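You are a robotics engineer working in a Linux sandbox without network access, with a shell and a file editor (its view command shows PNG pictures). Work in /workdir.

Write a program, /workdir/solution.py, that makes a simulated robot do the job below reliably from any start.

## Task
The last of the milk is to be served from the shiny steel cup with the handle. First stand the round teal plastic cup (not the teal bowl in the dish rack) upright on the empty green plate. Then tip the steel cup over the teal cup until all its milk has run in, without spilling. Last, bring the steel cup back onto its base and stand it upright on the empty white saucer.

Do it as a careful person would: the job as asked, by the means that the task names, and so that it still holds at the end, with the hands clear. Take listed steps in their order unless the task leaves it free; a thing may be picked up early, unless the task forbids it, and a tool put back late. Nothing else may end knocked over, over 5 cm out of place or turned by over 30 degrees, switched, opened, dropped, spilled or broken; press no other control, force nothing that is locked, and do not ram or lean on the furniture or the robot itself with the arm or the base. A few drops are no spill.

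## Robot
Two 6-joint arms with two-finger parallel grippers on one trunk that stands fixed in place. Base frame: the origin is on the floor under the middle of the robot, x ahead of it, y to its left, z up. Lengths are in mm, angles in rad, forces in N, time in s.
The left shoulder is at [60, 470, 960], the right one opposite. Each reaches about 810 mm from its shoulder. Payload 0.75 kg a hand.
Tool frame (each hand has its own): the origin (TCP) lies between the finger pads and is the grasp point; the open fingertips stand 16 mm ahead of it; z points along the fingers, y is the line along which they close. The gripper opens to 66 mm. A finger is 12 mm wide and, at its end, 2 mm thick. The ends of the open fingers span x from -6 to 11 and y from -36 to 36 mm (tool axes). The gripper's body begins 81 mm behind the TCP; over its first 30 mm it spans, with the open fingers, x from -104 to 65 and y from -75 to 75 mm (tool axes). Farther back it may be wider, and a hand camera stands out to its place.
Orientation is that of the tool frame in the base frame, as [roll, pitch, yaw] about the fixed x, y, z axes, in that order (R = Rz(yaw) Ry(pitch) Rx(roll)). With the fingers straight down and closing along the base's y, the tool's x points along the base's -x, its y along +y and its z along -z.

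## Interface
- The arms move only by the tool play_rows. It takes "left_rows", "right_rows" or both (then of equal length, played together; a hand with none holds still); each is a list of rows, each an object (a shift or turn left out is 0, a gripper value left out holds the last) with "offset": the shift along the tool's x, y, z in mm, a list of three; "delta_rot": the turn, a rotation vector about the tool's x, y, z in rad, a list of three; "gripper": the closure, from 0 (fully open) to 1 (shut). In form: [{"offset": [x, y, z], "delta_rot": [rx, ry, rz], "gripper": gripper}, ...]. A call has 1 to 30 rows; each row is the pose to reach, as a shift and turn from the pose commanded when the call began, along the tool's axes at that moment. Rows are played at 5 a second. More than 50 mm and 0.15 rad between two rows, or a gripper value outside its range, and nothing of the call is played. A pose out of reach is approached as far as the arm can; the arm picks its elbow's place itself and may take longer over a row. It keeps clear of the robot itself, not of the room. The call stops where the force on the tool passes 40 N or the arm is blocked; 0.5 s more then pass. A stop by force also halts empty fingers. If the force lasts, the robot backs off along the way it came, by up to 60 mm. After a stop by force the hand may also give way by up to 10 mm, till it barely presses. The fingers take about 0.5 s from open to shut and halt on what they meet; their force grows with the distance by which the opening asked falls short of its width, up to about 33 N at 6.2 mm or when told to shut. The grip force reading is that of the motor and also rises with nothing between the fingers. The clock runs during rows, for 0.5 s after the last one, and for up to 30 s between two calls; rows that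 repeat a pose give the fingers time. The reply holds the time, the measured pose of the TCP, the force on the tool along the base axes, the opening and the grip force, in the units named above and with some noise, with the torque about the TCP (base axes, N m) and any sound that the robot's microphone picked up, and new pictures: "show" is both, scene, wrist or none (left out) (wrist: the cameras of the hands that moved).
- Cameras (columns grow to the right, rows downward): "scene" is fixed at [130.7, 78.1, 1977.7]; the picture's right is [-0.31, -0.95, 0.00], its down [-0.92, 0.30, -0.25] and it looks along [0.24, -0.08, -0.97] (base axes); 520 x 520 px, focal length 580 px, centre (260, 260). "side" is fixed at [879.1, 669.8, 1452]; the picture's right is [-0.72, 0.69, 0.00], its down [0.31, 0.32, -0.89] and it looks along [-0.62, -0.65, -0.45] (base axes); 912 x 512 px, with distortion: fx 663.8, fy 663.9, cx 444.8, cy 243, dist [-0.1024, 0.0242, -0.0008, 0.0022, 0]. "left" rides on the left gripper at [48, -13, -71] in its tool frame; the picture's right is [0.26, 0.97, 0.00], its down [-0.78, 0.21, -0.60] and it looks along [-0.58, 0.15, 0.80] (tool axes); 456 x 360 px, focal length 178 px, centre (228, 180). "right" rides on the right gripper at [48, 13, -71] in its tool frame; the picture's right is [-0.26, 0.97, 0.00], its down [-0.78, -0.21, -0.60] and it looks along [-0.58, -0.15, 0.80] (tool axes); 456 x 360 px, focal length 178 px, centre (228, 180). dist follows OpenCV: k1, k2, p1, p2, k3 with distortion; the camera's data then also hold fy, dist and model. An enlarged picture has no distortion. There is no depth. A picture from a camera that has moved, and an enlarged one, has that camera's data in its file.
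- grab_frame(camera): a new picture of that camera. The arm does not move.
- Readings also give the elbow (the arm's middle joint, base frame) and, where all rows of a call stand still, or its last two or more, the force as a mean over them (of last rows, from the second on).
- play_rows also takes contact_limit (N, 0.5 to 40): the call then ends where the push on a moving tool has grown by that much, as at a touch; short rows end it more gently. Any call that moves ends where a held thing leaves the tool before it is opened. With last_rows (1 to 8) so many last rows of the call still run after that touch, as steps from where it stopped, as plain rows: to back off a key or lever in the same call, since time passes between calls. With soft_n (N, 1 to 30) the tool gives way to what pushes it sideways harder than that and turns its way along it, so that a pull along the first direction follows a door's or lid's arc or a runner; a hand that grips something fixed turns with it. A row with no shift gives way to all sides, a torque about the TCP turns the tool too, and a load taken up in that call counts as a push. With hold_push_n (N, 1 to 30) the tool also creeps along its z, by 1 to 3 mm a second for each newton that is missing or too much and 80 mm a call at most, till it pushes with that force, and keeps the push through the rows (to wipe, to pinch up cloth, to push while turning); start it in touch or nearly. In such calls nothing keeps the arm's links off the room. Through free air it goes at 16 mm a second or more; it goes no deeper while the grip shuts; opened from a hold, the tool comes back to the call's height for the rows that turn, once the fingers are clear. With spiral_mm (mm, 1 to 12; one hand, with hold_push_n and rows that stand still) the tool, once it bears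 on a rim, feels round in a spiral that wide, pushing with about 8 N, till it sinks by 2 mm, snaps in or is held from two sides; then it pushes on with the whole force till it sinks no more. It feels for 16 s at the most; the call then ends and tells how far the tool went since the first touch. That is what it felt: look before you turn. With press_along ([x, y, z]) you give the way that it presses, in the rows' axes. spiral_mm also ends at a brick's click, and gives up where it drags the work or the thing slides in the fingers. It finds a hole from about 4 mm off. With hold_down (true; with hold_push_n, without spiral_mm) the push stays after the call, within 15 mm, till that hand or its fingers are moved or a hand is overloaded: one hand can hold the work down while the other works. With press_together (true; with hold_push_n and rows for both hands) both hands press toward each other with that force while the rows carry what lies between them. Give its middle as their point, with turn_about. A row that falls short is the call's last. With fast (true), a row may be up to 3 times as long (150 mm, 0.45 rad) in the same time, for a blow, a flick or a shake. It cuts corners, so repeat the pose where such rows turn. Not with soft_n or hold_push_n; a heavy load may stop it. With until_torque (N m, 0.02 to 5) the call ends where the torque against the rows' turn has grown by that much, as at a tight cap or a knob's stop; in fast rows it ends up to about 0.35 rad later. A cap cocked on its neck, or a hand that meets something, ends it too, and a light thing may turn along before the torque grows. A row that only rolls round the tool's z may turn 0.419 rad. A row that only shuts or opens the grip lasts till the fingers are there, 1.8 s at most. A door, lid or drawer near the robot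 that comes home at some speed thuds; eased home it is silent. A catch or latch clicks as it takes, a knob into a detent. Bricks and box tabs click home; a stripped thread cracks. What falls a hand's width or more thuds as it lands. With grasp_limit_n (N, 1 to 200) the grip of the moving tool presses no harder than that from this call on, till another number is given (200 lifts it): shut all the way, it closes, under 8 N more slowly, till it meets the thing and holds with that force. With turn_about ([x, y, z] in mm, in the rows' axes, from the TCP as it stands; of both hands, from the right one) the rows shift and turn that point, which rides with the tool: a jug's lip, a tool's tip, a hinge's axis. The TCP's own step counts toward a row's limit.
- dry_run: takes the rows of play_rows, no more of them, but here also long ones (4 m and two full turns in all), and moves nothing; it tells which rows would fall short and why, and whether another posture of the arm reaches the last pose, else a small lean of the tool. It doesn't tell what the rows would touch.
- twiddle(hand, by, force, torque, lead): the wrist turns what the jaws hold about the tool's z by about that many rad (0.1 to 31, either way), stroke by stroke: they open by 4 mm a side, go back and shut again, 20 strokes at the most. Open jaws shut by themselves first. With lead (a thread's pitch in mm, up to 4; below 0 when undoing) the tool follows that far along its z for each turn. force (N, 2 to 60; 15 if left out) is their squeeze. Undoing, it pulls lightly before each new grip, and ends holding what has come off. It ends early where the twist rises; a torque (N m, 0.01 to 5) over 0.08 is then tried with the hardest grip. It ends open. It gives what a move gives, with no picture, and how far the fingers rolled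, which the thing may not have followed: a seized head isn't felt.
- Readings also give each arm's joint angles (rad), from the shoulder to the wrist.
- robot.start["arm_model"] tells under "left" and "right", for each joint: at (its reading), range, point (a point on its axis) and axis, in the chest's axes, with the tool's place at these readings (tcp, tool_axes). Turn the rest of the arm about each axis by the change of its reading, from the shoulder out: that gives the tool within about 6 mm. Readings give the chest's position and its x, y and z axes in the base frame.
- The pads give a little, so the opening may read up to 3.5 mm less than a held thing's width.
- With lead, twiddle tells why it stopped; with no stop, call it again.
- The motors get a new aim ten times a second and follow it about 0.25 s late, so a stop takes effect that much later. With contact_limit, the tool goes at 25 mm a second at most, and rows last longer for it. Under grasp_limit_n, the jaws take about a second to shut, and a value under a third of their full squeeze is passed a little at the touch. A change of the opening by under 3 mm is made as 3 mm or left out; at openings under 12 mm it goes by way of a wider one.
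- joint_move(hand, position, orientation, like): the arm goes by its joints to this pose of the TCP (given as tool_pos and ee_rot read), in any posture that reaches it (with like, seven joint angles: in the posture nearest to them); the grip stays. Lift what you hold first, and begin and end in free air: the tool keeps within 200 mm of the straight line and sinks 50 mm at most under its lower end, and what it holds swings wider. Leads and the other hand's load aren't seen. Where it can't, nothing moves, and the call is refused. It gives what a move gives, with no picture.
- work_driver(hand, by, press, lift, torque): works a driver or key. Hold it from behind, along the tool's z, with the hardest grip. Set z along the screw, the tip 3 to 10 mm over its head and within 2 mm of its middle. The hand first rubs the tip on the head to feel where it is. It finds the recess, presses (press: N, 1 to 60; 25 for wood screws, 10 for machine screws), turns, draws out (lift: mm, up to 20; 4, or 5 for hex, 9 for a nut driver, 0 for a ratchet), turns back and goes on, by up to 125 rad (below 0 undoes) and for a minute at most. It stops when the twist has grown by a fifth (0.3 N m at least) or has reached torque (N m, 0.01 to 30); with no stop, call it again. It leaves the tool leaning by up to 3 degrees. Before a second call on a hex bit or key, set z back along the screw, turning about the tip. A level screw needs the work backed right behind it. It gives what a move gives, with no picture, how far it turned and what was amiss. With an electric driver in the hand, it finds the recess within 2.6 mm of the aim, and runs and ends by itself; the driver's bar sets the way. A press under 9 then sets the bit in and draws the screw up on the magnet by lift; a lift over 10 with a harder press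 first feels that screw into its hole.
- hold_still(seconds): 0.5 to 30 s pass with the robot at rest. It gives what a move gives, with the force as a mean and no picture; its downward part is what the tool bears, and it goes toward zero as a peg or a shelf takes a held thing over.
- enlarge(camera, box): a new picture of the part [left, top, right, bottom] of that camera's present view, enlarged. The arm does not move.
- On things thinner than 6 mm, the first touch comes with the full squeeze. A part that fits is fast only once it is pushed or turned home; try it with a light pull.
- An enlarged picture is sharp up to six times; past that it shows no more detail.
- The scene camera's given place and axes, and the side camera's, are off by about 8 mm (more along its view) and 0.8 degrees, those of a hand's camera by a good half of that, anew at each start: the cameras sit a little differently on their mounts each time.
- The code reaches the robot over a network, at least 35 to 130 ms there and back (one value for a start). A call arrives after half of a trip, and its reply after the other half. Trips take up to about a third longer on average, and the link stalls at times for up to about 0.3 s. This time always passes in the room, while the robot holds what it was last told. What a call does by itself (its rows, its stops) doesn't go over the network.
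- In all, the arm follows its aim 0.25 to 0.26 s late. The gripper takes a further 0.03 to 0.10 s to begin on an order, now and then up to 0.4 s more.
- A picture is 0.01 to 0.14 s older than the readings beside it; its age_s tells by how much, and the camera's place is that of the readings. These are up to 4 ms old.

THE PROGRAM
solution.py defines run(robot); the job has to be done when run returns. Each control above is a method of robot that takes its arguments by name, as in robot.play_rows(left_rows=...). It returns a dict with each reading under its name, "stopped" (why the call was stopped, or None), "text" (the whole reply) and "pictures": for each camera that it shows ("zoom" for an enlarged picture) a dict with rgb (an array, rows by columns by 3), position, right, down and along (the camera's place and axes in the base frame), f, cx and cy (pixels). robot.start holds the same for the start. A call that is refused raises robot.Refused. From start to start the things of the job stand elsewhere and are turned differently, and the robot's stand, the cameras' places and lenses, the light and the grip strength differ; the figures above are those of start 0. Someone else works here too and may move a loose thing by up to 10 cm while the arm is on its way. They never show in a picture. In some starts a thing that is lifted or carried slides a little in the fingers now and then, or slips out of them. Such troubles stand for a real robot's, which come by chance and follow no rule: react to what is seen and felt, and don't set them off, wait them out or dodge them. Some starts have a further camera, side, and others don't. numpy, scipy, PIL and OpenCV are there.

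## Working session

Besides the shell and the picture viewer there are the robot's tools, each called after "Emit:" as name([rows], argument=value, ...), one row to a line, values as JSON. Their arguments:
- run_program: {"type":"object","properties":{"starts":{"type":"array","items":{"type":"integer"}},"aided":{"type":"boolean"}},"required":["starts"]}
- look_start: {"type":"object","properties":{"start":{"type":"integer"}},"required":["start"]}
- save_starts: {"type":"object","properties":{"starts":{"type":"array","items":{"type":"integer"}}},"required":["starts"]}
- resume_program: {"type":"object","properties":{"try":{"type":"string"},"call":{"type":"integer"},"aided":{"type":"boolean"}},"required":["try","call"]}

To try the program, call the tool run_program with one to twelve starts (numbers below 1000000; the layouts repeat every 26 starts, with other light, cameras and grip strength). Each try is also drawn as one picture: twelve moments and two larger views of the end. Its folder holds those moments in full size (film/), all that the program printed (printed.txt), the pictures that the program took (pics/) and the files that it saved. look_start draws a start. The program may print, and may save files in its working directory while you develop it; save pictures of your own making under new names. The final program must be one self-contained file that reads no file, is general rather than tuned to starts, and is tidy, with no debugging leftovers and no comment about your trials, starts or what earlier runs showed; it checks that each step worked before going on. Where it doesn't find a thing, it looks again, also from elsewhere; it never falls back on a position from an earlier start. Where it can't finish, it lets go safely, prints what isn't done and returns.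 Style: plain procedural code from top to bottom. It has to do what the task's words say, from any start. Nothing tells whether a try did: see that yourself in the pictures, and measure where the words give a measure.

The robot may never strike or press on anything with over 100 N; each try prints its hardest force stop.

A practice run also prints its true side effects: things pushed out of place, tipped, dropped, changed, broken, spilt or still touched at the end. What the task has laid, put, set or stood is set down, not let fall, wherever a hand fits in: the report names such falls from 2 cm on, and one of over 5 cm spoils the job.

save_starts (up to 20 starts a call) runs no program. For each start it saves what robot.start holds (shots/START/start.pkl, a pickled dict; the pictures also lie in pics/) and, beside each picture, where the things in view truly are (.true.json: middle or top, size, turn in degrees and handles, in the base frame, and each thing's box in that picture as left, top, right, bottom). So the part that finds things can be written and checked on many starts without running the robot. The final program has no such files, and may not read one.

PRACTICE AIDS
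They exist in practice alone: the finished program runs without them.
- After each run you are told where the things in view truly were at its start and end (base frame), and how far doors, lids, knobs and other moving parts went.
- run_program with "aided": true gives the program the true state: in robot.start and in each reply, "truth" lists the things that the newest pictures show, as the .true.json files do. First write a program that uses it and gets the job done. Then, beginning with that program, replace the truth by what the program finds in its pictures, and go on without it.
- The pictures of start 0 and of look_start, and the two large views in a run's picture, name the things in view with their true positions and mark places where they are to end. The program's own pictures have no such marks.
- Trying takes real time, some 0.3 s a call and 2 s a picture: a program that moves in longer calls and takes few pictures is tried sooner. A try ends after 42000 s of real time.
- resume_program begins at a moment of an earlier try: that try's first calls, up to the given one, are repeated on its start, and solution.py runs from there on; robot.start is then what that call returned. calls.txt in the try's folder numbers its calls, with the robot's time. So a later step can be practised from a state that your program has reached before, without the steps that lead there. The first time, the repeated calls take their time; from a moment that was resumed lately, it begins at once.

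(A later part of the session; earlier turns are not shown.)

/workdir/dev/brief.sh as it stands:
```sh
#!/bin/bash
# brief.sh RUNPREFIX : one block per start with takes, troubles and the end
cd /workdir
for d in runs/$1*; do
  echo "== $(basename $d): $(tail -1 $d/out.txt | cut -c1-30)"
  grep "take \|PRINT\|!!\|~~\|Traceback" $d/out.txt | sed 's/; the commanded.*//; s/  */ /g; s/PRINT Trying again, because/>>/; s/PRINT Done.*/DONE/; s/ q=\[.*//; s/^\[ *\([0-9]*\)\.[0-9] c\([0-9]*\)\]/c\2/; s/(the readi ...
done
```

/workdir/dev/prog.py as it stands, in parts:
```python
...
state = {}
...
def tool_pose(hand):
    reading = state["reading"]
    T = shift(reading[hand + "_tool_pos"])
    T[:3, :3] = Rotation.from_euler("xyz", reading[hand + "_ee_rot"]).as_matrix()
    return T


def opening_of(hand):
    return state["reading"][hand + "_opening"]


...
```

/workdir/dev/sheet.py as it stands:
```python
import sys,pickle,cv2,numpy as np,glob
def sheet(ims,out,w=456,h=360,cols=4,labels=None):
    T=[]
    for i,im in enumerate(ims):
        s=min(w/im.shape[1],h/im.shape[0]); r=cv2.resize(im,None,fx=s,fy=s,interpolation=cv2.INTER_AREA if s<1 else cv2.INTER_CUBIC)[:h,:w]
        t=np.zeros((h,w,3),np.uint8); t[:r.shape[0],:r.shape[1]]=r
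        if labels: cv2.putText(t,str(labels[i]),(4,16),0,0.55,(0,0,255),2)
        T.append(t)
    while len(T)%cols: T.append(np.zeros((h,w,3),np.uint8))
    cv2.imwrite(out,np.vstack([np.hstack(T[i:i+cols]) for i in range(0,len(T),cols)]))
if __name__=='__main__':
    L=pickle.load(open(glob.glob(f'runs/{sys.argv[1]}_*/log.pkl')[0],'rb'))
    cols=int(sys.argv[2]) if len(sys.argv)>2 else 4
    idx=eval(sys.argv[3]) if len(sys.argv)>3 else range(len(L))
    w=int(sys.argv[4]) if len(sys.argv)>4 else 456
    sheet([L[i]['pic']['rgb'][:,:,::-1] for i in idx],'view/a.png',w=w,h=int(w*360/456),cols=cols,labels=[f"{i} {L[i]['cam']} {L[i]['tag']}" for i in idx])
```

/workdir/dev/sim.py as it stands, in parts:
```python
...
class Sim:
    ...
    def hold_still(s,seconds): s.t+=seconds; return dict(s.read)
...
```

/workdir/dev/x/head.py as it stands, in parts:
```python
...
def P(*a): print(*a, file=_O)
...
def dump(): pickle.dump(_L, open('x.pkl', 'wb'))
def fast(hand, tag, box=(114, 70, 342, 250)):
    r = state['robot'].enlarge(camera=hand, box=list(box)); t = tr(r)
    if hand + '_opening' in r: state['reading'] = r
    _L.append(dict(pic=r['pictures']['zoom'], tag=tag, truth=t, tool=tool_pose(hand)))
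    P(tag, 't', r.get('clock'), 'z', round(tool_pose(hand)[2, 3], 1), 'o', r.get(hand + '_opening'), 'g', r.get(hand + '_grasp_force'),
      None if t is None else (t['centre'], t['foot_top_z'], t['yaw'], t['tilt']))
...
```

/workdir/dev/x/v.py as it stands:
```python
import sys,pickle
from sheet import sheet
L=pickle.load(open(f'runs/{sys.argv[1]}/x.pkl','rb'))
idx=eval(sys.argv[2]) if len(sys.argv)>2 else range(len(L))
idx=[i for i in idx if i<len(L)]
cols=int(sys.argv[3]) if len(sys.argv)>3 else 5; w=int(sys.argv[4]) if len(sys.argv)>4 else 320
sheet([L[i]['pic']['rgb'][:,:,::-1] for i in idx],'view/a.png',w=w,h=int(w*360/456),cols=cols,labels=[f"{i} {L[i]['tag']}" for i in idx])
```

```bash
cd /workdir && export OMP_NUM_THREADS=1 PYTHONPATH=$PYTHONPATH:dev && dev/brief.sh 054 700; sed -n '/take right pot/,$p' runs/054_start155/out.txt | grep -v "find scene \(plate\|saucer\|cup\)" | head -75 | cut -c1-200
```

```text
== 054_start131: [ 289.1 c208] end; pictures 69
c20 right cup 0|c28 >> the teal cup is not where it was|c37 right cup 0|c83 left pot 0|c100 ~~ weak grip 25.0 2.5|c101 ~~ weak grip 25.2 2.5|c103 ~~ weak grip 25.0 2.5|c104 ~~ weak grip 24.9 2.5|c105 ~~ weak grip 24.8 2.5|c106 ~~ weak grip 24.9 2.5|c107 ~~ weak grip 25.1 2.5|c117 left pot 1|c132 ~~ weak grip 25.6 5.2|c133 ~~ weak grip 25.4 5.2|c134 ~~ weak grip 25.1 4.8|c135 ~~ weak grip 25.1 4.8|c137 ~~ weak grip 25.3 4.8|c138 ~~ weak grip 25.5 4.8|c141 ~~ weak grip 24.4 4.3|c144 ~~ weak grip 25.4 4.3|c145 ~~ weak grip 24.6 4.3|c148 ~~ weak grip 25.6 4.3|c149 ~~ weak grip 25.3 4.3|c150 ~~ weak grip 25.1 4.3|c151 ~~ weak grip 25.0 4.3|c152 ~~ weak grip 25.3 4.3|c155 ~~ weak grip 24.9 4.3|c15

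== 054_start134: [ 210.2 c156] end; pictures 52
c20 right cup 0|c68 right pot 1|c82 ~~ weak grip 24.1 6.2|c84 ~~ weak grip 23.5 6.2|c85 ~~ weak grip 23.9 6.2|c86 ~~ weak grip 23.8 6.2|c87 ~~ weak grip 24.6 6.2|c89 ~~ weak grip 23.7 6.2|c92 ~~ weak grip 24.0 6.2|c95 ~~ weak grip 24.2 6.2|c96 ~~ weak grip 23.9 5.3|c99 ~~ weak grip 24.4 5.3|c100 ~~ weak grip 24.9 5.3|c103 ~~ weak grip 24.5 5.3|c104 ~~ weak grip 24.3 5.3|c107 ~~ weak grip 24.4 5.3|c110 ~~ weak grip 24.1 5.3|c113 ~~ weak grip 24.5 5.3|c114 ~~ weak grip 23.7 5.3|c115 ~~ weak grip 24.0 5.3|c116 ~~ weak grip 24.1 5.0|c117 ~~ weak grip 23.9 5.0|c118 ~~ weak grip 24.3 5.0|c119 ~~ weak grip 24.0 5.0|c120 ~~ weak grip 23.8 5.0|c121 ~~ weak grip 23.6 5.0|c122 ~~ weak grip 24.0 5.0|c12

== 054_start136: [ 217.0 c148] end; pictures 51
c20 right cup 0|c60 left pot 1|c148 DONE|

== 054_start137: [ 341.6 c244] end; pictures 78
c20 right cup 0|c27 >> the teal cup is not where it was|c36 right cup 0|c78 right pot 0|c115 right pot 1|c157 right pot 1|c244 DONE|

== 054_start139: [ 240.0 c164] end; pictures 60
c20 right cup 0|c27 >> the teal cup is not where it was|c36 right cup 0|c79 right pot 1|c164 DONE|

== 054_start142: [ 510.4 c339] end; pictures 12
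c20 right cup 0|c60 left pot 0|c72 !! stopped in row 8 (left hand): the force on the tool passed its limit at 40 N |c72 >> the left arm was stopped: stopped in row 8 (left hand): the force on the tool passed its limit at 40 N |c79 left pot 0|c90 !! stopped in row 9 (left hand): the force on the tool passed its limit at 40 N |c90 >> the left arm was stopped: stopped in row 9 (left hand): the force on the tool passed its limit at 40 N |c97 left pot 0|c110 !! stopped in row 8 (left hand): the force on the tool passed its limit at 40 N |c110 >> the left arm was stopped: stopped in row 8 (left hand): the force on the tool passed its limit at 40 N|c117 left pot 0|c129 !! stopped in row 9 (left han

== 054_start143: [ 316.6 c224] end; pictures 67
c20 right cup 0|c60 left pot 0|c93 left pot 1|c136 left pot 1|c224 DONE|

== 054_start145: [ 247.9 c169] end; pictures 58
c20 right cup 0|c27 >> the teal cup is not where it was|c36 right cup 0|c81 left pot -1|c169 DONE|

== 054_start149: [ 395.6 c287] end; pictures 83
c20 right cup 0|c62 right pot -1|c77 ~~ weak grip 19.9 5.9|c79 ~~ weak grip 19.5 5.9|c80 ~~ weak grip 20.4 5.9|c81 ~~ weak grip 19.9 5.9|c82 ~~ weak grip 20.0 5.9|c83 ~~ weak grip 19.4 5.9|c85 !! None ["right hand out of reach, approached as far as the arm can: row 1 (row 1: the arm can't that pose|c99 right pot -1|c114 ~~ weak grip 20.1 6.3|c115 ~~ weak grip 19.6 6.3|c116 ~~ weak grip 20.0 6.3|c117 ~~ weak grip 19.4 6.3|c119 ~~ weak grip 20.0 6.3|c122 ~~ weak grip 20.4 6.3|c125 ~~ weak grip 20.3 6.3|c126 ~~ weak grip 20.0 6.1|c129 ~~ weak grip 20.1 6.1|c130 ~~ weak grip 20.1 6.1|c133 ~~ weak grip 19.9 6.1|c134 ~~ weak grip 20.1 6.1|c137 ~~ weak grip 19.9 6.1|c140 ~~ weak grip 19.6 6.1|c143 

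== 054_start152: [ 442.1 c318] end; pictures 81
c26 right cup 0|c71 left pot 1|c90 ~~ weak grip 21.3 4.7|c91 ~~ weak grip 20.5 4.6|c93 ~~ weak grip 21.2 4.6|c94 ~~ weak grip 21.2 4.6|c95 ~~ weak grip 20.8 4.6|c96 ~~ weak grip 21.3 4.6|c97 ~~ weak grip 21.3 4.6|c98 ~~ weak grip 20.7 4.6|c99 ~~ weak grip 21.2 4.6|c100 ~~ weak grip 21.1 4.6|c101 ~~ weak grip 20.8 4.6|c102 ~~ weak grip 20.9 4.6|c103 ~~ weak grip 20.7 4.6|c104 ~~ weak grip 21.4 4.6|c120 right pot 1|c135 >> the steel cup stands too far away to be lifted|c136 ~~ weak grip 20.8 4.7|c137 ~~ weak grip 20.8 4.7|c138 ~~ weak grip 20.5 4.7|c139 ~~ weak grip 20.6 4.7|c140 ~~ weak grip 21.0 4.7|c141 ~~ weak grip 20.8 4.7|c157 right pot 1|c175 ~~ weak grip 20.9 5.9|c177 ~~ weak grip 21.3

== 054_start154: [ 270.5 c189] end; pictures 57
c20 right cup 0|c62 left pot 1|c99 left pot 1|c189 DONE|

== 054_start155: [ 930.2 c607] end; pictures 38
c21 right cup 0|c30 >> the teal cup is not where it was|c32 !! stopped in row 2 (right hand): the force on the tool passed its limit at 40 N |c32 >> the right arm was stopped: stopped in row 2 (right hand): the force on the tool passed its limit at 40 |c39 right cup 0|c83 right pot -1|c118 right pot -1|c134 ~~ weak grip 1.2 21.6|c134 >> the steel cup has slid in the fingers|c135 !! stopped in row 2 (right hand): the held thing left the tool|c135 ~~ weak grip 21.4 0.0|c135 >> the right arm was stopped: stopped in row 2 (right hand): the held thing left the tool|c136 ~~ weak grip 21.9 0.0|c205 >> the steel cup is not to be seen standing on the counter|c263 >> the steel cup is not to be seen st

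[ 111.3 c83] take right pot side=-1 q=[  38.8   45.3   52.6   30.4   33.  -122.1]
[ 111.3 c83] overlook 
[ 119.8 c85]   #35 closer_look right pot 0.64 [535.9  44.9 889. ] yaw -30 lean [0.3 1.8] moved [  8.5   9.  -11. ] true [531.4  45. ] foot 900.0 yaw -30 tilt 0
[ 126.5 c87]   #36 closer_look right pot 0.70 [528.9  44.4 893.2] yaw -30 lean [-2.6  0.5] moved [-7.1 -0.5  4.1] true [531.4  45. ] foot 900.0 yaw -30 tilt 0
[ 131.4 c90]   #37 closer_look right pot 0.71 [530.3  43.9 893.8] yaw -31 lean [-2.9  0.8] moved [ 1.4 -0.5  0.6] true [531.4  45. ] foot 900.0 yaw -30 tilt 0
[ 136.6 c93]    shut 4.9
[ 136.6 c94]   #38 peek taken true [531.7  44.5] foot 900.0 yaw -32 tilt 0 | held [531.3  47.5 894.1] yaw -31 lean [-0.  0.]
[ 136.6 c95]   -> opening 4.9 level -5.9 grasp off [ 0.8 -1.  -0.3]
[ 136.6 c95] slide [527.5  35.9 900. ] yaw -78 lean [0. 0.]
[ 142.0 c97]   #40 peek slid true [523.6  35.7] foot 899.0 yaw -79 tilt 1 | held [529.8  34.4 895.5] yaw -78 lean [-0.1 -0.5]
[ 142.0 c97]   -> [529.8  34.4 895.5] yaw -78 lean [-0.1 -0.5] opening 4.7
[ 142.0 c97] put_down [529.8  34.4 895.5] yaw -78 lean [0. 0.]
[ 146.3 c103]   #41 peek letgo true [524.6  36.7] foot 900.0 yaw -79 tilt 0 | held [531.4  35.7 895. ] yaw -78 lean [-0.  -0.8]
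[ 146.3 c103] let_go [531.4  35.7 895. ] yaw -78 lean [-0.  -0.8]
[ 157.3 c110]    shut 0.0
[ 161.2 c113]   #42 peek put  | held 
[ 161.2 c113] clear_hands 
[ 165.7 c118]   #46 find scene pot 0.66 [530.6  36.  878.8] yaw -80 lean [0.3 0.1] moved [ -0.8   0.2 -21.2] true [524.6  36.7] foot 900.0 yaw -79 tilt 0
[ 165.7 c118] take right pot side=-1 q=[  51.    33.3   84.5 -103.5   26.8   37. ]
[ 165.7 c118] overlook 
[ 172.8 c120]   #47 closer_look right pot 0.62 [529.3  36.1 888.7] yaw -78 lean [-0.6  0.5] moved [  8.8   8.9 -11.3] true [524.6  36.7] foot 900.0 yaw -79 tilt 0
[ 177.8 c122]   #48 closer_look right pot 0.60 [537.6  35.3 900.6] yaw -78 lean [-1.  -1.4] moved [ 8.3 -0.8 11.9] true [524.6  36.7] foot 900.0 yaw -79 tilt 0
[ 180.2 c124]   #49 closer_look right pot 0.70 [536.2  31.3 899.2] yaw -80 lean [-2.1 -1. ] moved [-1.4 -4.  -1.4] true [524.6  36.7] foot 900.0 yaw -79 tilt 0
[ 183.6 c127]   #50 closer_look right pot 0.63 [534.2  31.  901.1] yaw -81 lean [-2.5  0.6] moved [-2.  -0.2  1.9] true [524.6  36.7] foot 900.0 yaw -79 tilt 0
[ 188.5 c130]    shut 5.2
[ 188.5 c131]   #51 peek taken true [526.3  36.6] foot 900.0 yaw -78 tilt 0 | held [535.   34.2 903. ] yaw -81 lean [ 0. -0.]
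[ 188.5 c132]   -> opening 5.2 level 3.0 grasp off [-0.5  1.4  1.8]
[ 188.5 c132] pour 
[ 188.5 c132] carry [ 357.6 -273.5 1002. ] yaw -140 lean [0. 0.]
[ 192.7 c134]    ~~ weak grip 1.2 21.6
[ 192.7 c134] PRINT Trying again, because the steel cup has slid in the fingers
[ 192.7 c134] clear_hands 
[ 194.2 c135]    !! stopped in row 2 (right hand): the held thing left the tool; the commanded pose is now the measured one ['stopped in row 2 (right hand): the held thing left the tool; the commanded
[ 194.2 c135]    ~~ weak grip 21.4 0.0
[ 194.2 c135]    shut 0.0
[ 194.2 c135] PRINT Trying again, because the right arm was stopped: stopped in row 2 (right hand): the held thing left the tool; the commanded pose is now the measured one
[ 194.2 c135] clear_hands 
[ 195.2 c136]    ~~ weak grip 21.9 0.0
[ 195.2 c136]    shut 0.0
[ 195.2 c137]   #53 peek letgo true [601. -38.] foot 868.0 yaw -30 tilt 86 | held [533.9  37.3 965.1] yaw -81 lean [ 1.3 -0.5]
[ 195.2 c137] let_go [533.9  37.3 965.1] yaw -81 lean [ 1.3 -0.5]
[ 204.6 c144]    shut 0.0
[ 212.2 c151]   #57 find scene pot 0.07 [499.2  12.5 914.4] yaw -80 lean [-0.4 -0.2] moved [-21.2 -14.6  14.4] true [601. -38.] foot 868.0 yaw -30 tilt 86
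[ 212.2 c153]   #58 search scene pot 0.00 [608.4 358.  898.4] yaw -0 lean [-0.2 -0.5] moved [ 4.8  6.4 -1.6] true [601. -38.] foot 868.0 yaw -30 tilt 86
[ 212.2 c154]   #59 search scene pot 0.00 [636.6 374.2 906.9] yaw -0 lean [ 0.7 -0.9] moved [ 0.4 -4.5  6.9] true [601. -38.] foot 868.0 yaw -30 tilt 86
[ 212.2 c155]   #60 search scene pot 0.16 [734.9 297.3 891. ] yaw -0 lean [ 0.1 -0.3] moved [ 3.  10.2 -9. ] true [601. -38.] foot 868.0 yaw -30 tilt 86
[ 212.2 c156]   #61 search scene pot 0.27 [675.4 230.1 885.9] yaw 156 lean [-0.3 -1.2] moved [ -6.6 -15.  -14.1] true [601. -38.] foot 868.0 yaw -30 tilt 86
[ 212.2 c156] overlook 
[ 221.0 c159]   #62 search left pot 0.24 [524.8   0.6 879.2] yaw 27 lean [-0.2 -0.1] moved [-2.  -3.   1.2] true [601. -38.] foot 868.0 yaw -30 tilt 86
[ 221.0 c160]   #63 search left pot 0.17 [ 632.  -141.1  882. ] yaw -3 lean [ 0.3 -2.1] moved [-4.2 -6.9  4. ] true [601. -38.] foot 868.0 yaw -30 tilt 86
[ 221.0 c161]   #64 search left pot 0.31 [ 750.  -112.4  916.2] yaw 61 lean [-0.   1.2] moved [24.4  0.5 -5.8] true [601. -38.] foot 868.0 yaw -30 tilt 86
[ 221.0 c162]   #65 search left pot 0.00 [588.5 -25.5 872.7] yaw 1 lean [1.6 2.8] moved [-2.  -6.9 -5.3] true [601. -38.] foot 868.0 yaw -30 tilt 86
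[ 228.2 c163] overlook 
[ 232.1 c166]   #66 search left pot 0.31 [806.  -38.4 897.7] yaw 59 lean [0.5 2.7] moved [ 3.6 -7.3 -2.3] true [601. -38.] foot 868.0 yaw -30 tilt 86
[ 232.1 c167]   #67 search left pot 0.25 [631.6 305.  900.2] yaw -35 lean [0.4 1.5] moved [-2.4  1.   0.2] true [601. -38.] foot 868.0 yaw -30 tilt 86
[ 232.1 c168]   #68 search left pot 0.14 [755.2 -92.6 918.5] yaw -1 lean [-2.7 -1.7] moved [15.2 14.2 -3.5] true [601. -38.] foot 868.0 yaw -30 tilt 86
[ 232.1 c169]   #69 search left pot 0.00 [817.6  10.2 897.5] yaw -1 lean [-1.9 -0.2] moved [ 9.1 11.5 -2.5] true [601. -38.] foot 868.0 yaw -30 tilt 86
[ 239.8 c170] overlook 
[ 243.6 c173]   #70 search right pot 0.43 [ 539.9 -106.3  885.2] yaw 71 lean [-5.9  0.4] moved [  5.9   5.7 -14.8] true [601. -38.] foot 868.0 yaw -30 tilt 86
[ 243.6 c174]   #71 search right pot 0.41 [578.3 -33.7 885.6] yaw -44 lean [0.9 2.3] moved [-5.7 -7.7  7.6] true [601. -38.] foot 868.0 yaw -30 tilt 86
[ 243.6 c175]   #72 search right pot 0.29 [ 777.  -138.6  908.4] yaw -80 lean [-0.6  1.9] moved [-15.6  -5.1   8.4] true [601. -38.] foot 868.0 yaw -30 tilt 86
[ 243.6 c176]   #73 search right pot 0.21 [799.5 -26.1 915.2] yaw -0 lean [-0.5 -0.1] moved [24.   7.3 -6.8] true [601. -38.] foot 868.0 yaw -30 tilt 86
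[ 251.6 c177] overlook 
[ 255.0 c180]   #74 search left pot 0.28 [579.5 388.3 894. ] yaw 71 lean [-0.5 -1.5] moved [ 15. -15.  -6.] true [601. -38.] foot 868.0 yaw -30 tilt 86
[ 255.0 c181]   #75 search left pot 0.38 [535.3  19.2 905.8] yaw -2 lean [1.4 0.2] moved [-8.8  3.4  5.8] true [601. -38.] foot 868.0 yaw -30 tilt 86
[ 255.0 c182]   #76 search left pot 0.30 [518.   37.  876.7] yaw -76 lean [-1.2 -2.4] moved [-2.8 -5.1 -1.3] true [601. -38.] foot 868.0 yaw -30 tilt 86
[ 255.0 c183]   #77 search left pot 0.00 [486.5  76.3 894.2] yaw 0 lean [0.8 1.3] moved [-5.1 11.  -5.8] true [601. -38.] foot 868.0 yaw -30 tilt 86
[ 262.4 c184] overlook 
[ 265.9 c187]   #78 search right pot 0.00 [467.5 -11.4 876.9] yaw 0 lean [-1.9 -3.6] moved [ 3.1  6.4 -1.1] true [601. -38.] foot 868.0 yaw -30 tilt 86
[ 265.9 c188]   #79 search right pot 0.34 [430.4 -48.1 905.2] yaw 9 lean [2.1 2.8] moved [-5.5 -1.8  5.2] true [601. -38.] foot 868.0 yaw -30 tilt 86
[ 265.9 c189]   #80 search right pot 0.21 [ 450.8 -128.2  931.2] yaw 1 lean [0.8 2. ] moved [-10.1   2.5  31.2] true [601. -38.] foot 868.0 yaw -30 tilt 86
[ 265.9 c190]   #81 search right pot 0.27 [539.1 -96.9 877.3] yaw 81 lean [-1.2 -3.1] moved [ 4.1  3.6 -0.7] true [601. -38.] foot 868.0 yaw -30 tilt 86
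[ 272.8 c191] overlook 
[ 276.9 c194]   #82 search left pot 0.37 [576.1 -34.2 877. ] yaw 39 lean [-0.4  0.5] moved [ 0.1 -2.2 -1. ] true [601. -38.] foot 868.0 yaw -30 tilt 86
[ 276.9 c195]   #83 search left pot 0.22 [733.8 271.9 877.6] yaw -0 lean [3.8 2.9] moved [-6.2 -0.1 -0.4] true [601. -38.] foot 868.0 yaw -30 tilt 86
```

```bash
cd /workdir && sed -n 130,140p runs/054_start155/calls.txt | cut -c1-260; ls runs/054_start155/film; grep -h "weak grip" runs/0[45]*/out.txt | awk '$(NF-1) < 8' | head -30; grep -l "left the tool" runs/*/out.txt
```

```text
130 188.5 s play_rows
131 188.6 s enlarge
132 188.8 s enlarge
133 191.2 s play_rows
134 192.7 s play_rows
135 194.2 s play_rows
136 195.2 s play_rows
137 195.3 s enlarge
138 196.6 s play_rows
139 197.4 s play_rows
140 198.9 s play_rows
00_0s.png
01_24s.png
02_69s.png
03_107s.png
04_173s.png
05_244s.png
06_377s.png
07_516s.png
08_625s.png
09_726s.png
10_873s.png
11_930s.png
[  94.6 c74]    ~~ weak grip 4.2 0.0
[ 192.7 c134]    ~~ weak grip 1.2 21.6
runs/019_start0/out.txt
runs/019_start11/out.txt
runs/024_start2/out.txt
runs/027_start2/out.txt
runs/028_start2/out.txt
runs/030_start19/out.txt
runs/030_start2/out.txt
runs/033_start44/out.txt
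runs/033_start62/out.txt
runs/033_start63/out.txt
runs/033_start66/out.txt
runs/034_start44/out.txt
runs/036_start44/out.txt
runs/044_start41/out.txt
runs/054_start155/out.txt
```

View /workdir/runs/054_start155/film.png

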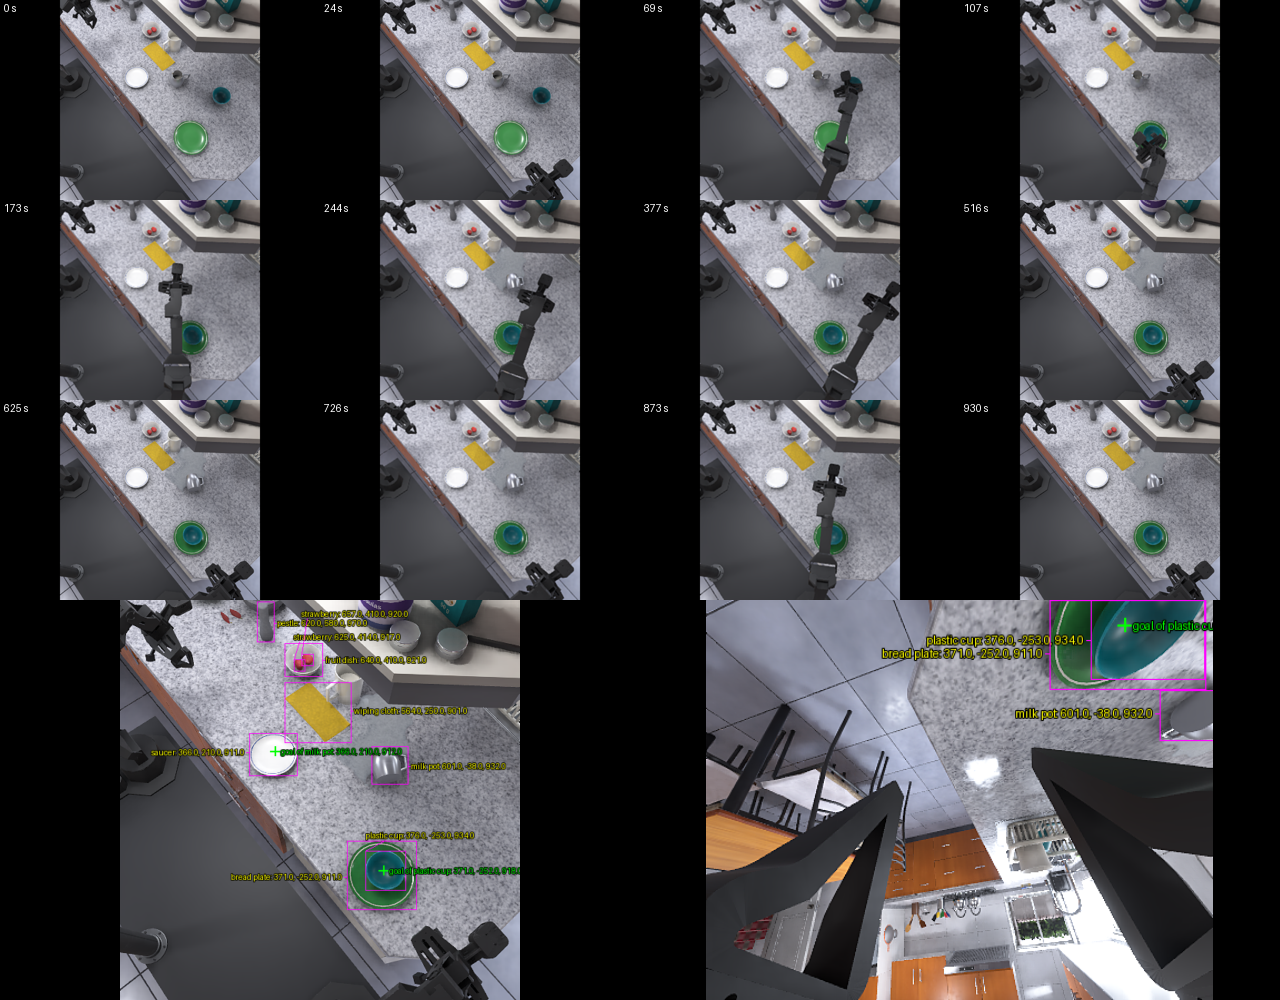

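```bash
cd /workdir && export OMP_NUM_THREADS=1 PYTHONPATH=$PYTHONPATH:dev && cat > dev/x/x18.py <<'EOF'

def run(robot):
    state.update(robot=robot, reading=robot.start, held=None)
    hand = 'right'
    P('start', tool_pose(hand)[:3, 3], opening_of(hand), robot.start['right_grasp_force'], robot.start['clock'])
    for k in range(24):
        fast(hand, f'f{k}', (60, 40, 396, 305))
        if k % 4 == 3:
            state['reading'] = r = robot.hold_still(seconds=0.5); P('   ', r['clock'], opening_of(hand), r['right_grasp_force'], r['stopped'])
    dump()
EOF
cat dev/prog.py dev/x/head.py dev/x/x18.py > solution.py
```

```text
(no output)
```

Emit:
resume_program(try="054_start155", call=133, aided=true)

```text
start 155: the program ran to its end; ended at 201 s after 30 calls; force stops 1, the hardest at 40 N; side effects: milk pot is still touched; picture: runs/055_start155/film.png
truly, at the start (base frame, mm): plastic cup middle [651.0, -190.0, 925.0], turned 169.0 degrees; bread plate middle [371.0, -252.0, 911.0], turned -7.0 degrees; milk pot middle [547.0, 36.0, 942.0], turned 150.0 degrees; saucer middle [366.0, 210.0, 911.0], turned 103.0 degrees; pestle middle [620.0, 580.0, 970.0], turned -90.0 degrees; strawberry middle [625.0, 414.0, 917.0], turned -91.0 degrees; fruit dish middle [640.0, 410.0, 921.0], turned -90.0 degrees; wiping cloth middle [564.0, 250.0, 901.0], its own corners [[516.0, 351.0, 901.0], [514.0, 153.0, 901.0], [519.0, 150.0, 903.0], [517.0, 349.0, 904.0]], 53% lying open
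truly, at the end (base frame, mm): plastic cup middle [376.0, -253.0, 934.0], turned -145.0 degrees; bread plate middle [371.0, -252.0, 911.0], turned -7.0 degrees; milk pot middle [545.0, 13.0, 977.0], turned 78.0 degrees; saucer middle [366.0, 210.0, 911.0], turned 103.0 degrees; wiping cloth middle [564.0, 250.0, 901.0], its own corners [[516.0, 351.0, 901.0], [514.0, 153.0, 901.0], [519.0, 150.0, 903.0], [517.0, 349.0, 904.0]], 53% lying open; milk jug middle [657.0, 240.0, 960.0], turned 0.0 degrees; pestle middle [620.0, 580.0, 970.0], turned -90.0 degrees; strawberry middle [625.0, 414.0, 917.0], turned -91.0 degrees; fruit dish middle [640.0, 410.0, 921.0], turned -90.0 degrees; strawberry middle [657.0, 410.0, 920.0], turned -90.0 degrees
truly, parts that move: cutlery unit top drawer slides from 0 (shut) to 576 (open) mm: 0 at the start, 0 to 0 on the way, 0 at the end; blender dial turns from 0 (shut) to 120 (open) degrees: 0 at the start, 0 to 0 on the way, 0 at the end
```

```bash
cd /workdir && export OMP_NUM_THREADS=1 PYTHONPATH=$PYTHONPATH:dev && cat runs/055_start155/out.txt | cut -c1-200; python3 dev/x/v.py 055_start155 "[0,3,4,5,6,7,8,12,23]" 3 400 2>&1 | tail -2
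```

```text
start [ 549.7  -15.5 1002.9] 5.2 27.7 191.2
f0 t None z 1002.9 o None g None ([530.0, 17.0, 973.0], [930.0, 1016.0], 101.0, 1)
f1 t None z 1002.9 o None g None ([530.0, 17.0, 973.0], [930.0, 1016.0], 101.0, 1)
f2 t None z 1002.9 o None g None ([530.0, 17.0, 973.0], [930.0, 1016.0], 101.0, 1)
f3 t None z 1002.9 o None g None ([530.0, 17.0, 973.0], [930.0, 1017.0], 101.0, 1)
    192.9 5.2 27.6 None
f4 t None z 1005.1 o None g None ([531.0, 17.0, 975.0], [932.0, 1018.0], 101.0, 1)
f5 t None z 1005.1 o None g None ([531.0, 17.0, 975.0], [932.0, 1018.0], 101.0, 1)
f6 t None z 1005.1 o None g None ([531.0, 17.0, 975.0], [932.0, 1018.0], 101.0, 1)
f7 t None z 1005.1 o None g None ([531.0, 17.0, 975.0], [932.0, 1018.0], 101.0, 0)
    194.6 5.2 28.4 None
f8 t None z 1006.4 o None g None ([531.0, 17.0, 976.0], [932.0, 1020.0], 101.0, 1)
f9 t None z 1006.4 o None g None ([532.0, 5.0, 967.0], [901.0, 1033.0], 94.0, 23)
f10 t None z 1006.4 o None g None ([534.0, 0.0, 964.0], [892.0, 1036.0], 88.0, 31)
f11 t None z 1006.4 o None g None ([535.0, 5.0, 966.0], [896.0, 1036.0], 87.0, 28)
    196.2 6.5 28.4 None
f12 t None z 1010.7 o None g None ([544.0, 12.0, 974.0], [918.0, 1030.0], 78.0, 13)
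f13 t None z 1010.7 o None g None ([544.0, 12.0, 974.0], [918.0, 1030.0], 78.0, 13)
f14 t None z 1010.7 o None g None ([544.0, 12.0, 974.0], [918.0, 1030.0], 78.0, 13)
f15 t None z 1010.7 o None g None ([544.0, 12.0, 974.0], [918.0, 1030.0], 78.0, 13)
    197.8 6.5 28.3 None
f16 t None z 1011.6 o None g None ([544.0, 12.0, 975.0], [919.0, 1031.0], 78.0, 13)
f17 t None z 1011.6 o None g None ([544.0, 12.0, 975.0], [919.0, 1031.0], 78.0, 13)
f18 t None z 1011.6 o None g None ([544.0, 13.0, 975.0], [920.0, 1031.0], 78.0, 13)
f19 t None z 1011.6 o None g None ([544.0, 13.0, 975.0], [920.0, 1031.0], 78.0, 13)
    199.5 6.5 28.2 None
f20 t None z 1012.8 o None g None ([544.0, 13.0, 976.0], [920.0, 1032.0], 78.0, 13)
f21 t None z 1012.8 o None g None ([544.0, 13.0, 976.0], [921.0, 1032.0], 78.0, 13)
f22 t None z 1012.8 o None g None ([544.0, 13.0, 976.0], [921.0, 1032.0], 78.0, 13)
f23 t None z 1012.8 o None g None ([544.0, 13.0, 976.0], [921.0, 1032.0], 78.0, 13)
    201.1 6.5 28.2 None
```

```bash
cd /workdir && grep -c "slid in the fingers\|not in the fingers\|left the tool" runs/04[4-9]*/out.txt runs/05[01]*/out.txt | grep -v ":0"; for r in 047_start44 047_start62 047_start63 047_start66; do echo == $r; grep -B7 -A6 "slid in the fingers\|not in the fingers" runs/$r/out.txt | cut -c1-190 | head -40; done
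```

```text
runs/044_start41/out.txt:1
runs/047_start2/out.txt:1
runs/047_start62/out.txt:1
runs/047_start66/out.txt:1
runs/051_start128/out.txt:1
== 047_start44
== 047_start62
[ 216.1 c166] tip to (121, 18)
[ 219.9 c167] guide 
[ 219.9 c168]   #72 guide left pot 0.68 [ 303.  -186.  1037.2] yaw 174 lean [ -0.8 124.8] moved [-0.7 10.9  5.7] true [ 349. -187.] foot 964.0 yaw 14 tilt 124
[ 219.9 c169]   #73 still_there left cup 0.62 [ 358.  -187.   895.6] yaw 33 lean [ 0.7 -1.7] moved [ 0.9 -0.7 -0.2] true [ 359. -196.] foot 909.0 yaw -135 tilt 0
[ 219.9 c169]   -> place [ 354.2 -190.5  910.5] held [ 302.4 -184.7 1053.4] yaw 170 lean [  2.  125.8]
[ 226.3 c171] tip to (np.float64(121.44258182171053), 30)
[ 227.7 c172] tip to (0, 50)
[ 235.0 c174] PRINT Trying again, because the steel cup has slid in the fingers
[ 235.0 c174] clear_hands 
[ 236.0 c175]    shut 4.2
[ 240.4 c176] carry [467.8  25.6 960.3] yaw 169 lean [0. 0.]
[ 249.4 c180]   #74 peek carried true [464.8  26.2] foot 962.0 yaw 171 tilt 1 | held [467.5  25.4 959.7] yaw 168 lean [0.  0.4]
[ 249.4 c180]   -> [467.5  25.4 959.7] yaw 168 lean [0.  0.4] opening 4.2
[ 249.4 c180] put_down [467.8  25.6 898.3] yaw 169 lean [0. 0.]
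== 047_start63
== 047_start66
[ 145.8 c107] tip to (121, 18)
[ 149.8 c108] guide 
[ 149.8 c109]   #45 guide right pot 0.56 [ 393.6   25.1 1043.5] yaw 41 lean [ 80.7 -87.1] moved [-0.2  0.3 -1.8] true [359. -12.] foot 967.0 yaw -133 tilt 120
[ 149.8 c110]   #46 still_there right cup 0.54 [350.5  -4.9 906.4] yaw 20 lean [-0.7  2.4] moved [-1.2  3.7 -1.7] true [350. -10.] foot 909.0 yaw -172 tilt 0
[ 149.8 c110]   -> place [367.7 -15.9 910.1] held [ 406.    19.5 1045.9] yaw 43 lean [ 82.1 -87. ]
[ 156.0 c112] tip to (np.float64(120.99156022323486), 30)
[ 157.4 c113] tip to (0, 50)
[ 164.8 c115] PRINT Trying again, because the steel cup has slid in the fingers
[ 164.8 c115] clear_hands 
[ 165.8 c116]    shut 2.9
[ 169.7 c117] carry [540.6  71.8 965.9] yaw 90 lean [0. 0.]
[ 177.9 c121]   #47 peek carried true [519.4  73.1] foot 963.0 yaw 85 tilt 3 | held [538.9  70.2 965.4] yaw 90 lean [-0.1 -0. ]
[ 177.9 c121]   -> [538.9  70.2 965.4] yaw 90 lean [-0.1 -0. ] opening 2.9
[ 177.9 c121] put_down [540.6  71.8 903.9] yaw 90 lean [0. 0.]
```

View /workdir/view/a.png

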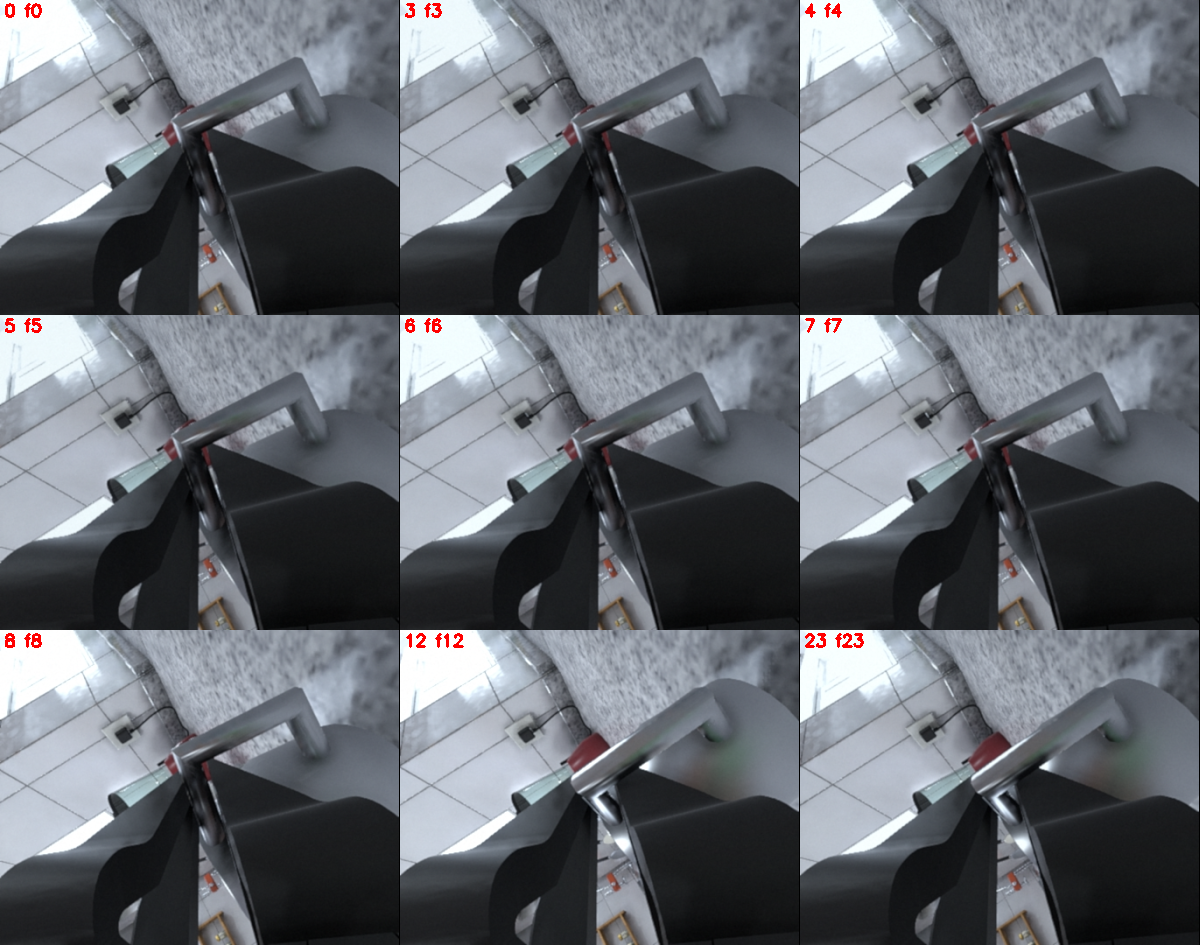

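```bash
cd /workdir && for r in 044_start41 047_start2 051_start128; do echo == $r; grep -B6 -A7 "slid in the fingers\|not in the fingers\|left the tool" runs/$r/out.txt | cut -c1-180 | head -20; done; for r in 047_start44 047_start63 047_start62 047_start66 033_start44 033_start62 033_start63 033_start66; do echo == $r; grep -n "opening\|peek carried\|left the tool" runs/$r/out.txt | cut -c1-150 | sed -n 3,9p; done
```

```text
== 044_start41
   [ 1.2 -0.7 10. ] o 9.4 moved [5.2 0.8 0. ] tilt 0
   [ 0.8 -0.7 11.7] o 9.9 moved [5.3 2.8 0. ] tilt 0
   [ 1.3 -0.7 15. ] o 9.7 moved [4.3 2.8 0. ] tilt 0
   [ 0.2 -1.1 15.9] o 9.7 moved [4.3 2.8 1. ] tilt 0
   [ 0.7 -1.  18.4] o 9.7 moved [4.3 2.8 1. ] tilt 0
   [ 1.1 -0.8 21.3] o 9.7 moved [4.3 2.8 1. ] tilt 0
the left arm was stopped: stopped in row 2 (left hand): the held thing left the tool; the commanded pose is now the measured one
== 047_start2
[ 193.5 c141]   #59 still_there left cup 0.73 [ 450.3 -163.2  911.5] yaw -38 lean [ 1.2 -0.8] moved [ 3.7 -6.7 -1.2] true [ 438. -155.] foot 909.0 yaw 11 tilt 0
[ 193.5 c141]   -> place [ 445.9 -163.7  908. ] held [ 475.8 -202.3 1045.5] yaw -53 lean [-95.5 -74.1]
[ 200.8 c144] tip to (np.float64(120.83637440986584), 30)
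[ 202.3 c145] tip to (0, 50)
[ 209.8 c147] stand_on saucer
[ 213.8 c148] carry [335.1 162.7 942.1] yaw -77 lean [0. 0.]
[ 221.9 c151] PRINT Trying again, because the steel cup has slid in the fingers
[ 221.9 c151] clear_hands 
[ 222.9 c152]    shut 3.5
[ 222.9 c152] carry [467.2  62.8 952.1] yaw -91 lean [0. 0.]
[ 231.5 c157]   #60 peek carried true [453.4  67.9] foot 956.0 yaw -85 tilt 7 | held [466.9  63.1 953. ] yaw -91 lean [0.5 0.1]
[ 231.5 c157]   -> [466.9  63.1 953. ] yaw -91 lean [0.5 0.1] opening 3.2
[ 231.5 c157] put_down [467.2  62.8 890.1] yaw -91 lean [0. 0.]
[ 249.2 c178]   #61 peek letgo true [453.4  71.9] foot 895.0 yaw -85 tilt 8 | held [468.2  65.1 891.8] yaw -91 lean [ 0.4 -0.6]
== 051_start128
[  79.6 c60]   #25 closer_look right cup 0.83 [597.9 -17.5 896.4] yaw -31 lean [-0.1 -1.7] moved [-2.5  0.2 -5. ] true [597. -23.] foot 900.0 yaw 28 tilt 0
[  82.8 c63]   #26 closer_look right cup 0.80 [602.5  -4.4 894.1] yaw -32 lean [-4.1 -1.3] moved [ 4.5 13.2 -2.2] true [597. -23.] foot 900.0 yaw 28 tilt 0
[  84.6 c65]   #27 closer_look right cup 0.69 [608.3   5.3 890.7] yaw -32 lean [-6.3 -3.5] moved [ 5.8  9.6 -3.4] true [597. -23.] foot 900.0 yaw 28 tilt 0
[  86.2 c67]   #28 closer_look right cup 0.67 [615.5  13.8 887.7] yaw -33 lean [-7.  -6.5] moved [ 7.2  8.5 -3. ] true [597. -23.] foot 900.0 yaw 28 tilt 0
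[  87.7 c69]   #29 closer_look right cup 0.55 [616.9  15.2 889. ] yaw -33 lean [-6.4 -6.1] moved [1.3 1.4 1.3] true [597. -23.] foot 900.0 yaw 28 tilt 0
[  93.6 c73]    shut 0.0
[  93.6 c73] PRINT Trying again, because the teal cup is not in the fingers
[  93.6 c73] clear_hands 
[  94.6 c74]    ~~ weak grip 4.2 0.0
[  94.6 c74]    shut 0.0
[  94.6 c75]   #30 peek letgo true [611. -60.] foot 897.0 yaw 27 tilt 4 | held [612.2  19.8 882.2] yaw -34 lean [0. 0.]
[  94.6 c75] let_go [612.2  19.8 882.2] yaw -34 lean [0. 0.]
[ 107.3 c81]   #31 find scene plate 0.98 [392.4 -50.4 892.8] yaw -0 lean [-0.6  0.8] moved [ 3.6  2.7 -7.2] true [386. -52.] foot 900.0 yaw -101 tilt 0
[ 107.3 c82]   #32 find scene saucer 0.91 [320.9 227.1 894.7] yaw -0 lean [-1.   0.8] moved [ 2.3  5.1 -5.3] true [315. 226.] foot 900.0 yaw -23 tilt 0
== 047_start44
27:[  50.1 c39]   -> [373.9 -70.  956.2] yaw -30 lean [-0.3 -0.4] opening 4.6
59:[ 104.3 c78]   -> opening 5.0 level 1.0 grasp off [1.3 0.6 0. ]
62:[ 114.8 c83]   #33 peek carried true [354.5 -62.4] foot 1000.0 yaw 166 tilt 1 | held [353.9 -66.6 999. ] yaw 164 lean [0.1 0.3]
63:[ 114.8 c83]   -> [353.9 -66.6 999. ] yaw 164 lean [0.1 0.3] opening 5.0
104:[ 175.2 c118]   #48 peek carried true [372.1 294.4] foot 953.0 yaw 162 tilt 2 | held [371.4 288.3 953.6] yaw 161 lean [-0.4  0.1]
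105:[ 175.2 c118]   -> [371.4 288.3 953.6] yaw 161 lean [-0.4  0.1] opening 4.6
== 047_start63
25:[  49.6 c37]   -> [350.5 -78.6 954.8] yaw 92 lean [-0.2 -0.5] opening 5.2
65:[ 124.5 c88]   -> opening 7.0 level 3.5 grasp off [-1.5  2.2 -0.7]
68:[ 129.1 c90]   -> [586.5  49.8 908.1] yaw -159 lean [ 0.9 -0.2] opening 5.2
85:[ 161.3 c116]   -> opening 6.6 level 1.6 grasp off [-1.3  2.9 -0.3]
88:[ 164.8 c118]   -> [588.   33.9 906.3] yaw -155 lean [0.5 0.6] opening 3.8
106:[ 201.9 c149]   -> opening 4.2 level 1.6 grasp off [-3.   2.9 -2.7]
109:[ 205.7 c151]   -> [557.   41.4 905. ] yaw -157 lean [0.3 1. ] opening 2.4
== 047_start62
24:[  47.9 c36]   -> [ 352.4 -192.1  954.3] yaw -37 lean [-0.  -0.7] opening 3.1
65:[ 108.2 c83]   -> opening 5.3 level -4.2 grasp off [1.9 1.  0.7]
86:[ 145.5 c112]   -> opening 5.6 level -2.8 grasp off [0.7 1.6 0.7]
107:[ 181.8 c142]   -> opening 5.6 level -1.7 grasp off [-0.1  1.1  1.2]
110:[ 191.2 c146]   #59 peek carried true [ 331.7 -214.3] foot 996.0 yaw -151 tilt 1 | held [ 337.1 -210.9  999.1] yaw -150 lean [ 0.6 -0.5]
111:[ 191.2 c146]   -> [ 337.1 -210.9  999.1] yaw -150 lean [ 0.6 -0.5] opening 5.0
154:[ 249.4 c180]   #74 peek carried true [464.8  26.2] foot 962.0 yaw 171 tilt 1 | held [467.5  25.4 959.7] yaw 168 lean [0.  0.4]
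== 047_start66
24:[  48.3 c36]   -> [354.2  -3.8 958.9] yaw 78 lean [-0.3 -0.8] opening 3.2
58:[ 109.2 c81]   -> opening 5.0 level 3.9 grasp off [1.1 0.3 0.8]
61:[ 118.0 c85]   #32 peek carried true [353.3  17.6] foot 997.0 yaw 75 tilt 7 | held [ 362.    15.9 1006. ] yaw 70 lean [-0.  -0.7]
62:[ 118.0 c85]   -> [ 362.    15.9 1006. ] yaw 70 lean [-0.  -0.7] opening 4.7
105:[ 177.9 c121]   #47 peek carried true [519.4  73.1] foot 963.0 yaw 85 tilt 3 | held [538.9  70.2 965.4] yaw 90 lean [-0.1 -0. ]
106:[ 177.9 c121]   -> [538.9  70.2 965.4] yaw 90 lean [-0.1 -0. ] opening 2.9
== 033_start44
42:[  52.7 c39]   -> [374.6 -68.7 952.4] yaw -29 lean [ 0.  -0.9] opening 4.7
96:[ 105.2 c80]   -> opening 9.4 level -0.4 grasp off [0.5 0.8 0.9]
101:[ 110.0 c83]    !! stopped in row 1 (left hand): the held thing left the tool; the commanded pose is now the measured one ['stopped in row 1 (left
103:[ 110.0 c83] PRINT Trying again, because the left arm was stopped: stopped in row 1 (left hand): the held thing left the tool; the commanded pose 
== 033_start62
39:[  47.8 c36]   -> [ 352.5 -192.7  954.9] yaw -37 lean [-0.2 -0.6] opening 3.1
88:[  98.5 c74]   -> opening 9.5 level -3.1 grasp off [-1.  -0.3  0.5]
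95:[ 108.7 c79]   #29 peek carried true [ 325.7 -184.1] foot 973.0 yaw 170 tilt 14 | held [ 333.5 -192.2  996.8] yaw 174 lean [ 0.1 -0.3]
96:[ 108.7 c79]   -> [ 333.5 -192.2  996.8] yaw 174 lean [ 0.1 -0.3] opening 9.5
105:[ 116.4 c83]    !! stopped in row 6 (right hand): the held thing left the tool; the commanded pose is now the measured one ['stopped in row 6 (rig
107:[ 116.4 c83] PRINT Trying again, because the right arm was stopped: stopped in row 6 (right hand): the held thing left the tool; the commanded pos
== 033_start63
39:[  48.6 c36]   -> [353.2 -79.  957.9] yaw 93 lean [-0.2 -0.9] opening 4.5
92:[ 100.2 c76]   -> opening 9.4 level 1.3 grasp off [0.2 0.  1.1]
96:[ 103.6 c78]   -> [585.9  48.6 900.6] yaw -121 lean [-0.2 -0.1] opening 9.4
101:[ 111.9 c81]    !! stopped in row 13 (left hand): the held thing left the tool; the commanded pose is now the measured one ['stopped in row 13 (le
103:[ 111.9 c81] PRINT Trying again, because the left arm was stopped: stopped in row 13 (left hand): the held thing left the tool; the commanded pose
== 033_start66
38:[  48.2 c35]   -> [352.7  -3.  950.8] yaw 81 lean [ 0.2 -0.9] opening 2.9
88:[ 101.7 c74]   -> opening 9.4 level -0.6 grasp off [-0.8 -0.9  0.2]
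91:[ 105.5 c75]    !! stopped in row 12 (left hand): the held thing left the tool; the commanded pose is now the measured one ['stopped in row 12 (lef
93:[ 105.5 c75] PRINT Trying again, because the left arm was stopped: stopped in row 12 (left hand): the held thing left the tool; the commanded pose 
122:[ 138.5 c101]   -> opening 9.4 level -2.0 grasp off [-0.1 -1.2  0.1]
127:[ 144.4 c104]    !! stopped in row 1 (left hand): the held thing left the tool; the commanded pose is now the measured one ['stopped in row 1 (lef
129:[ 144.4 c104] PRINT Trying again, because the left arm was stopped: stopped in row 1 (left hand): the held thing left the tool; the commanded pose
```

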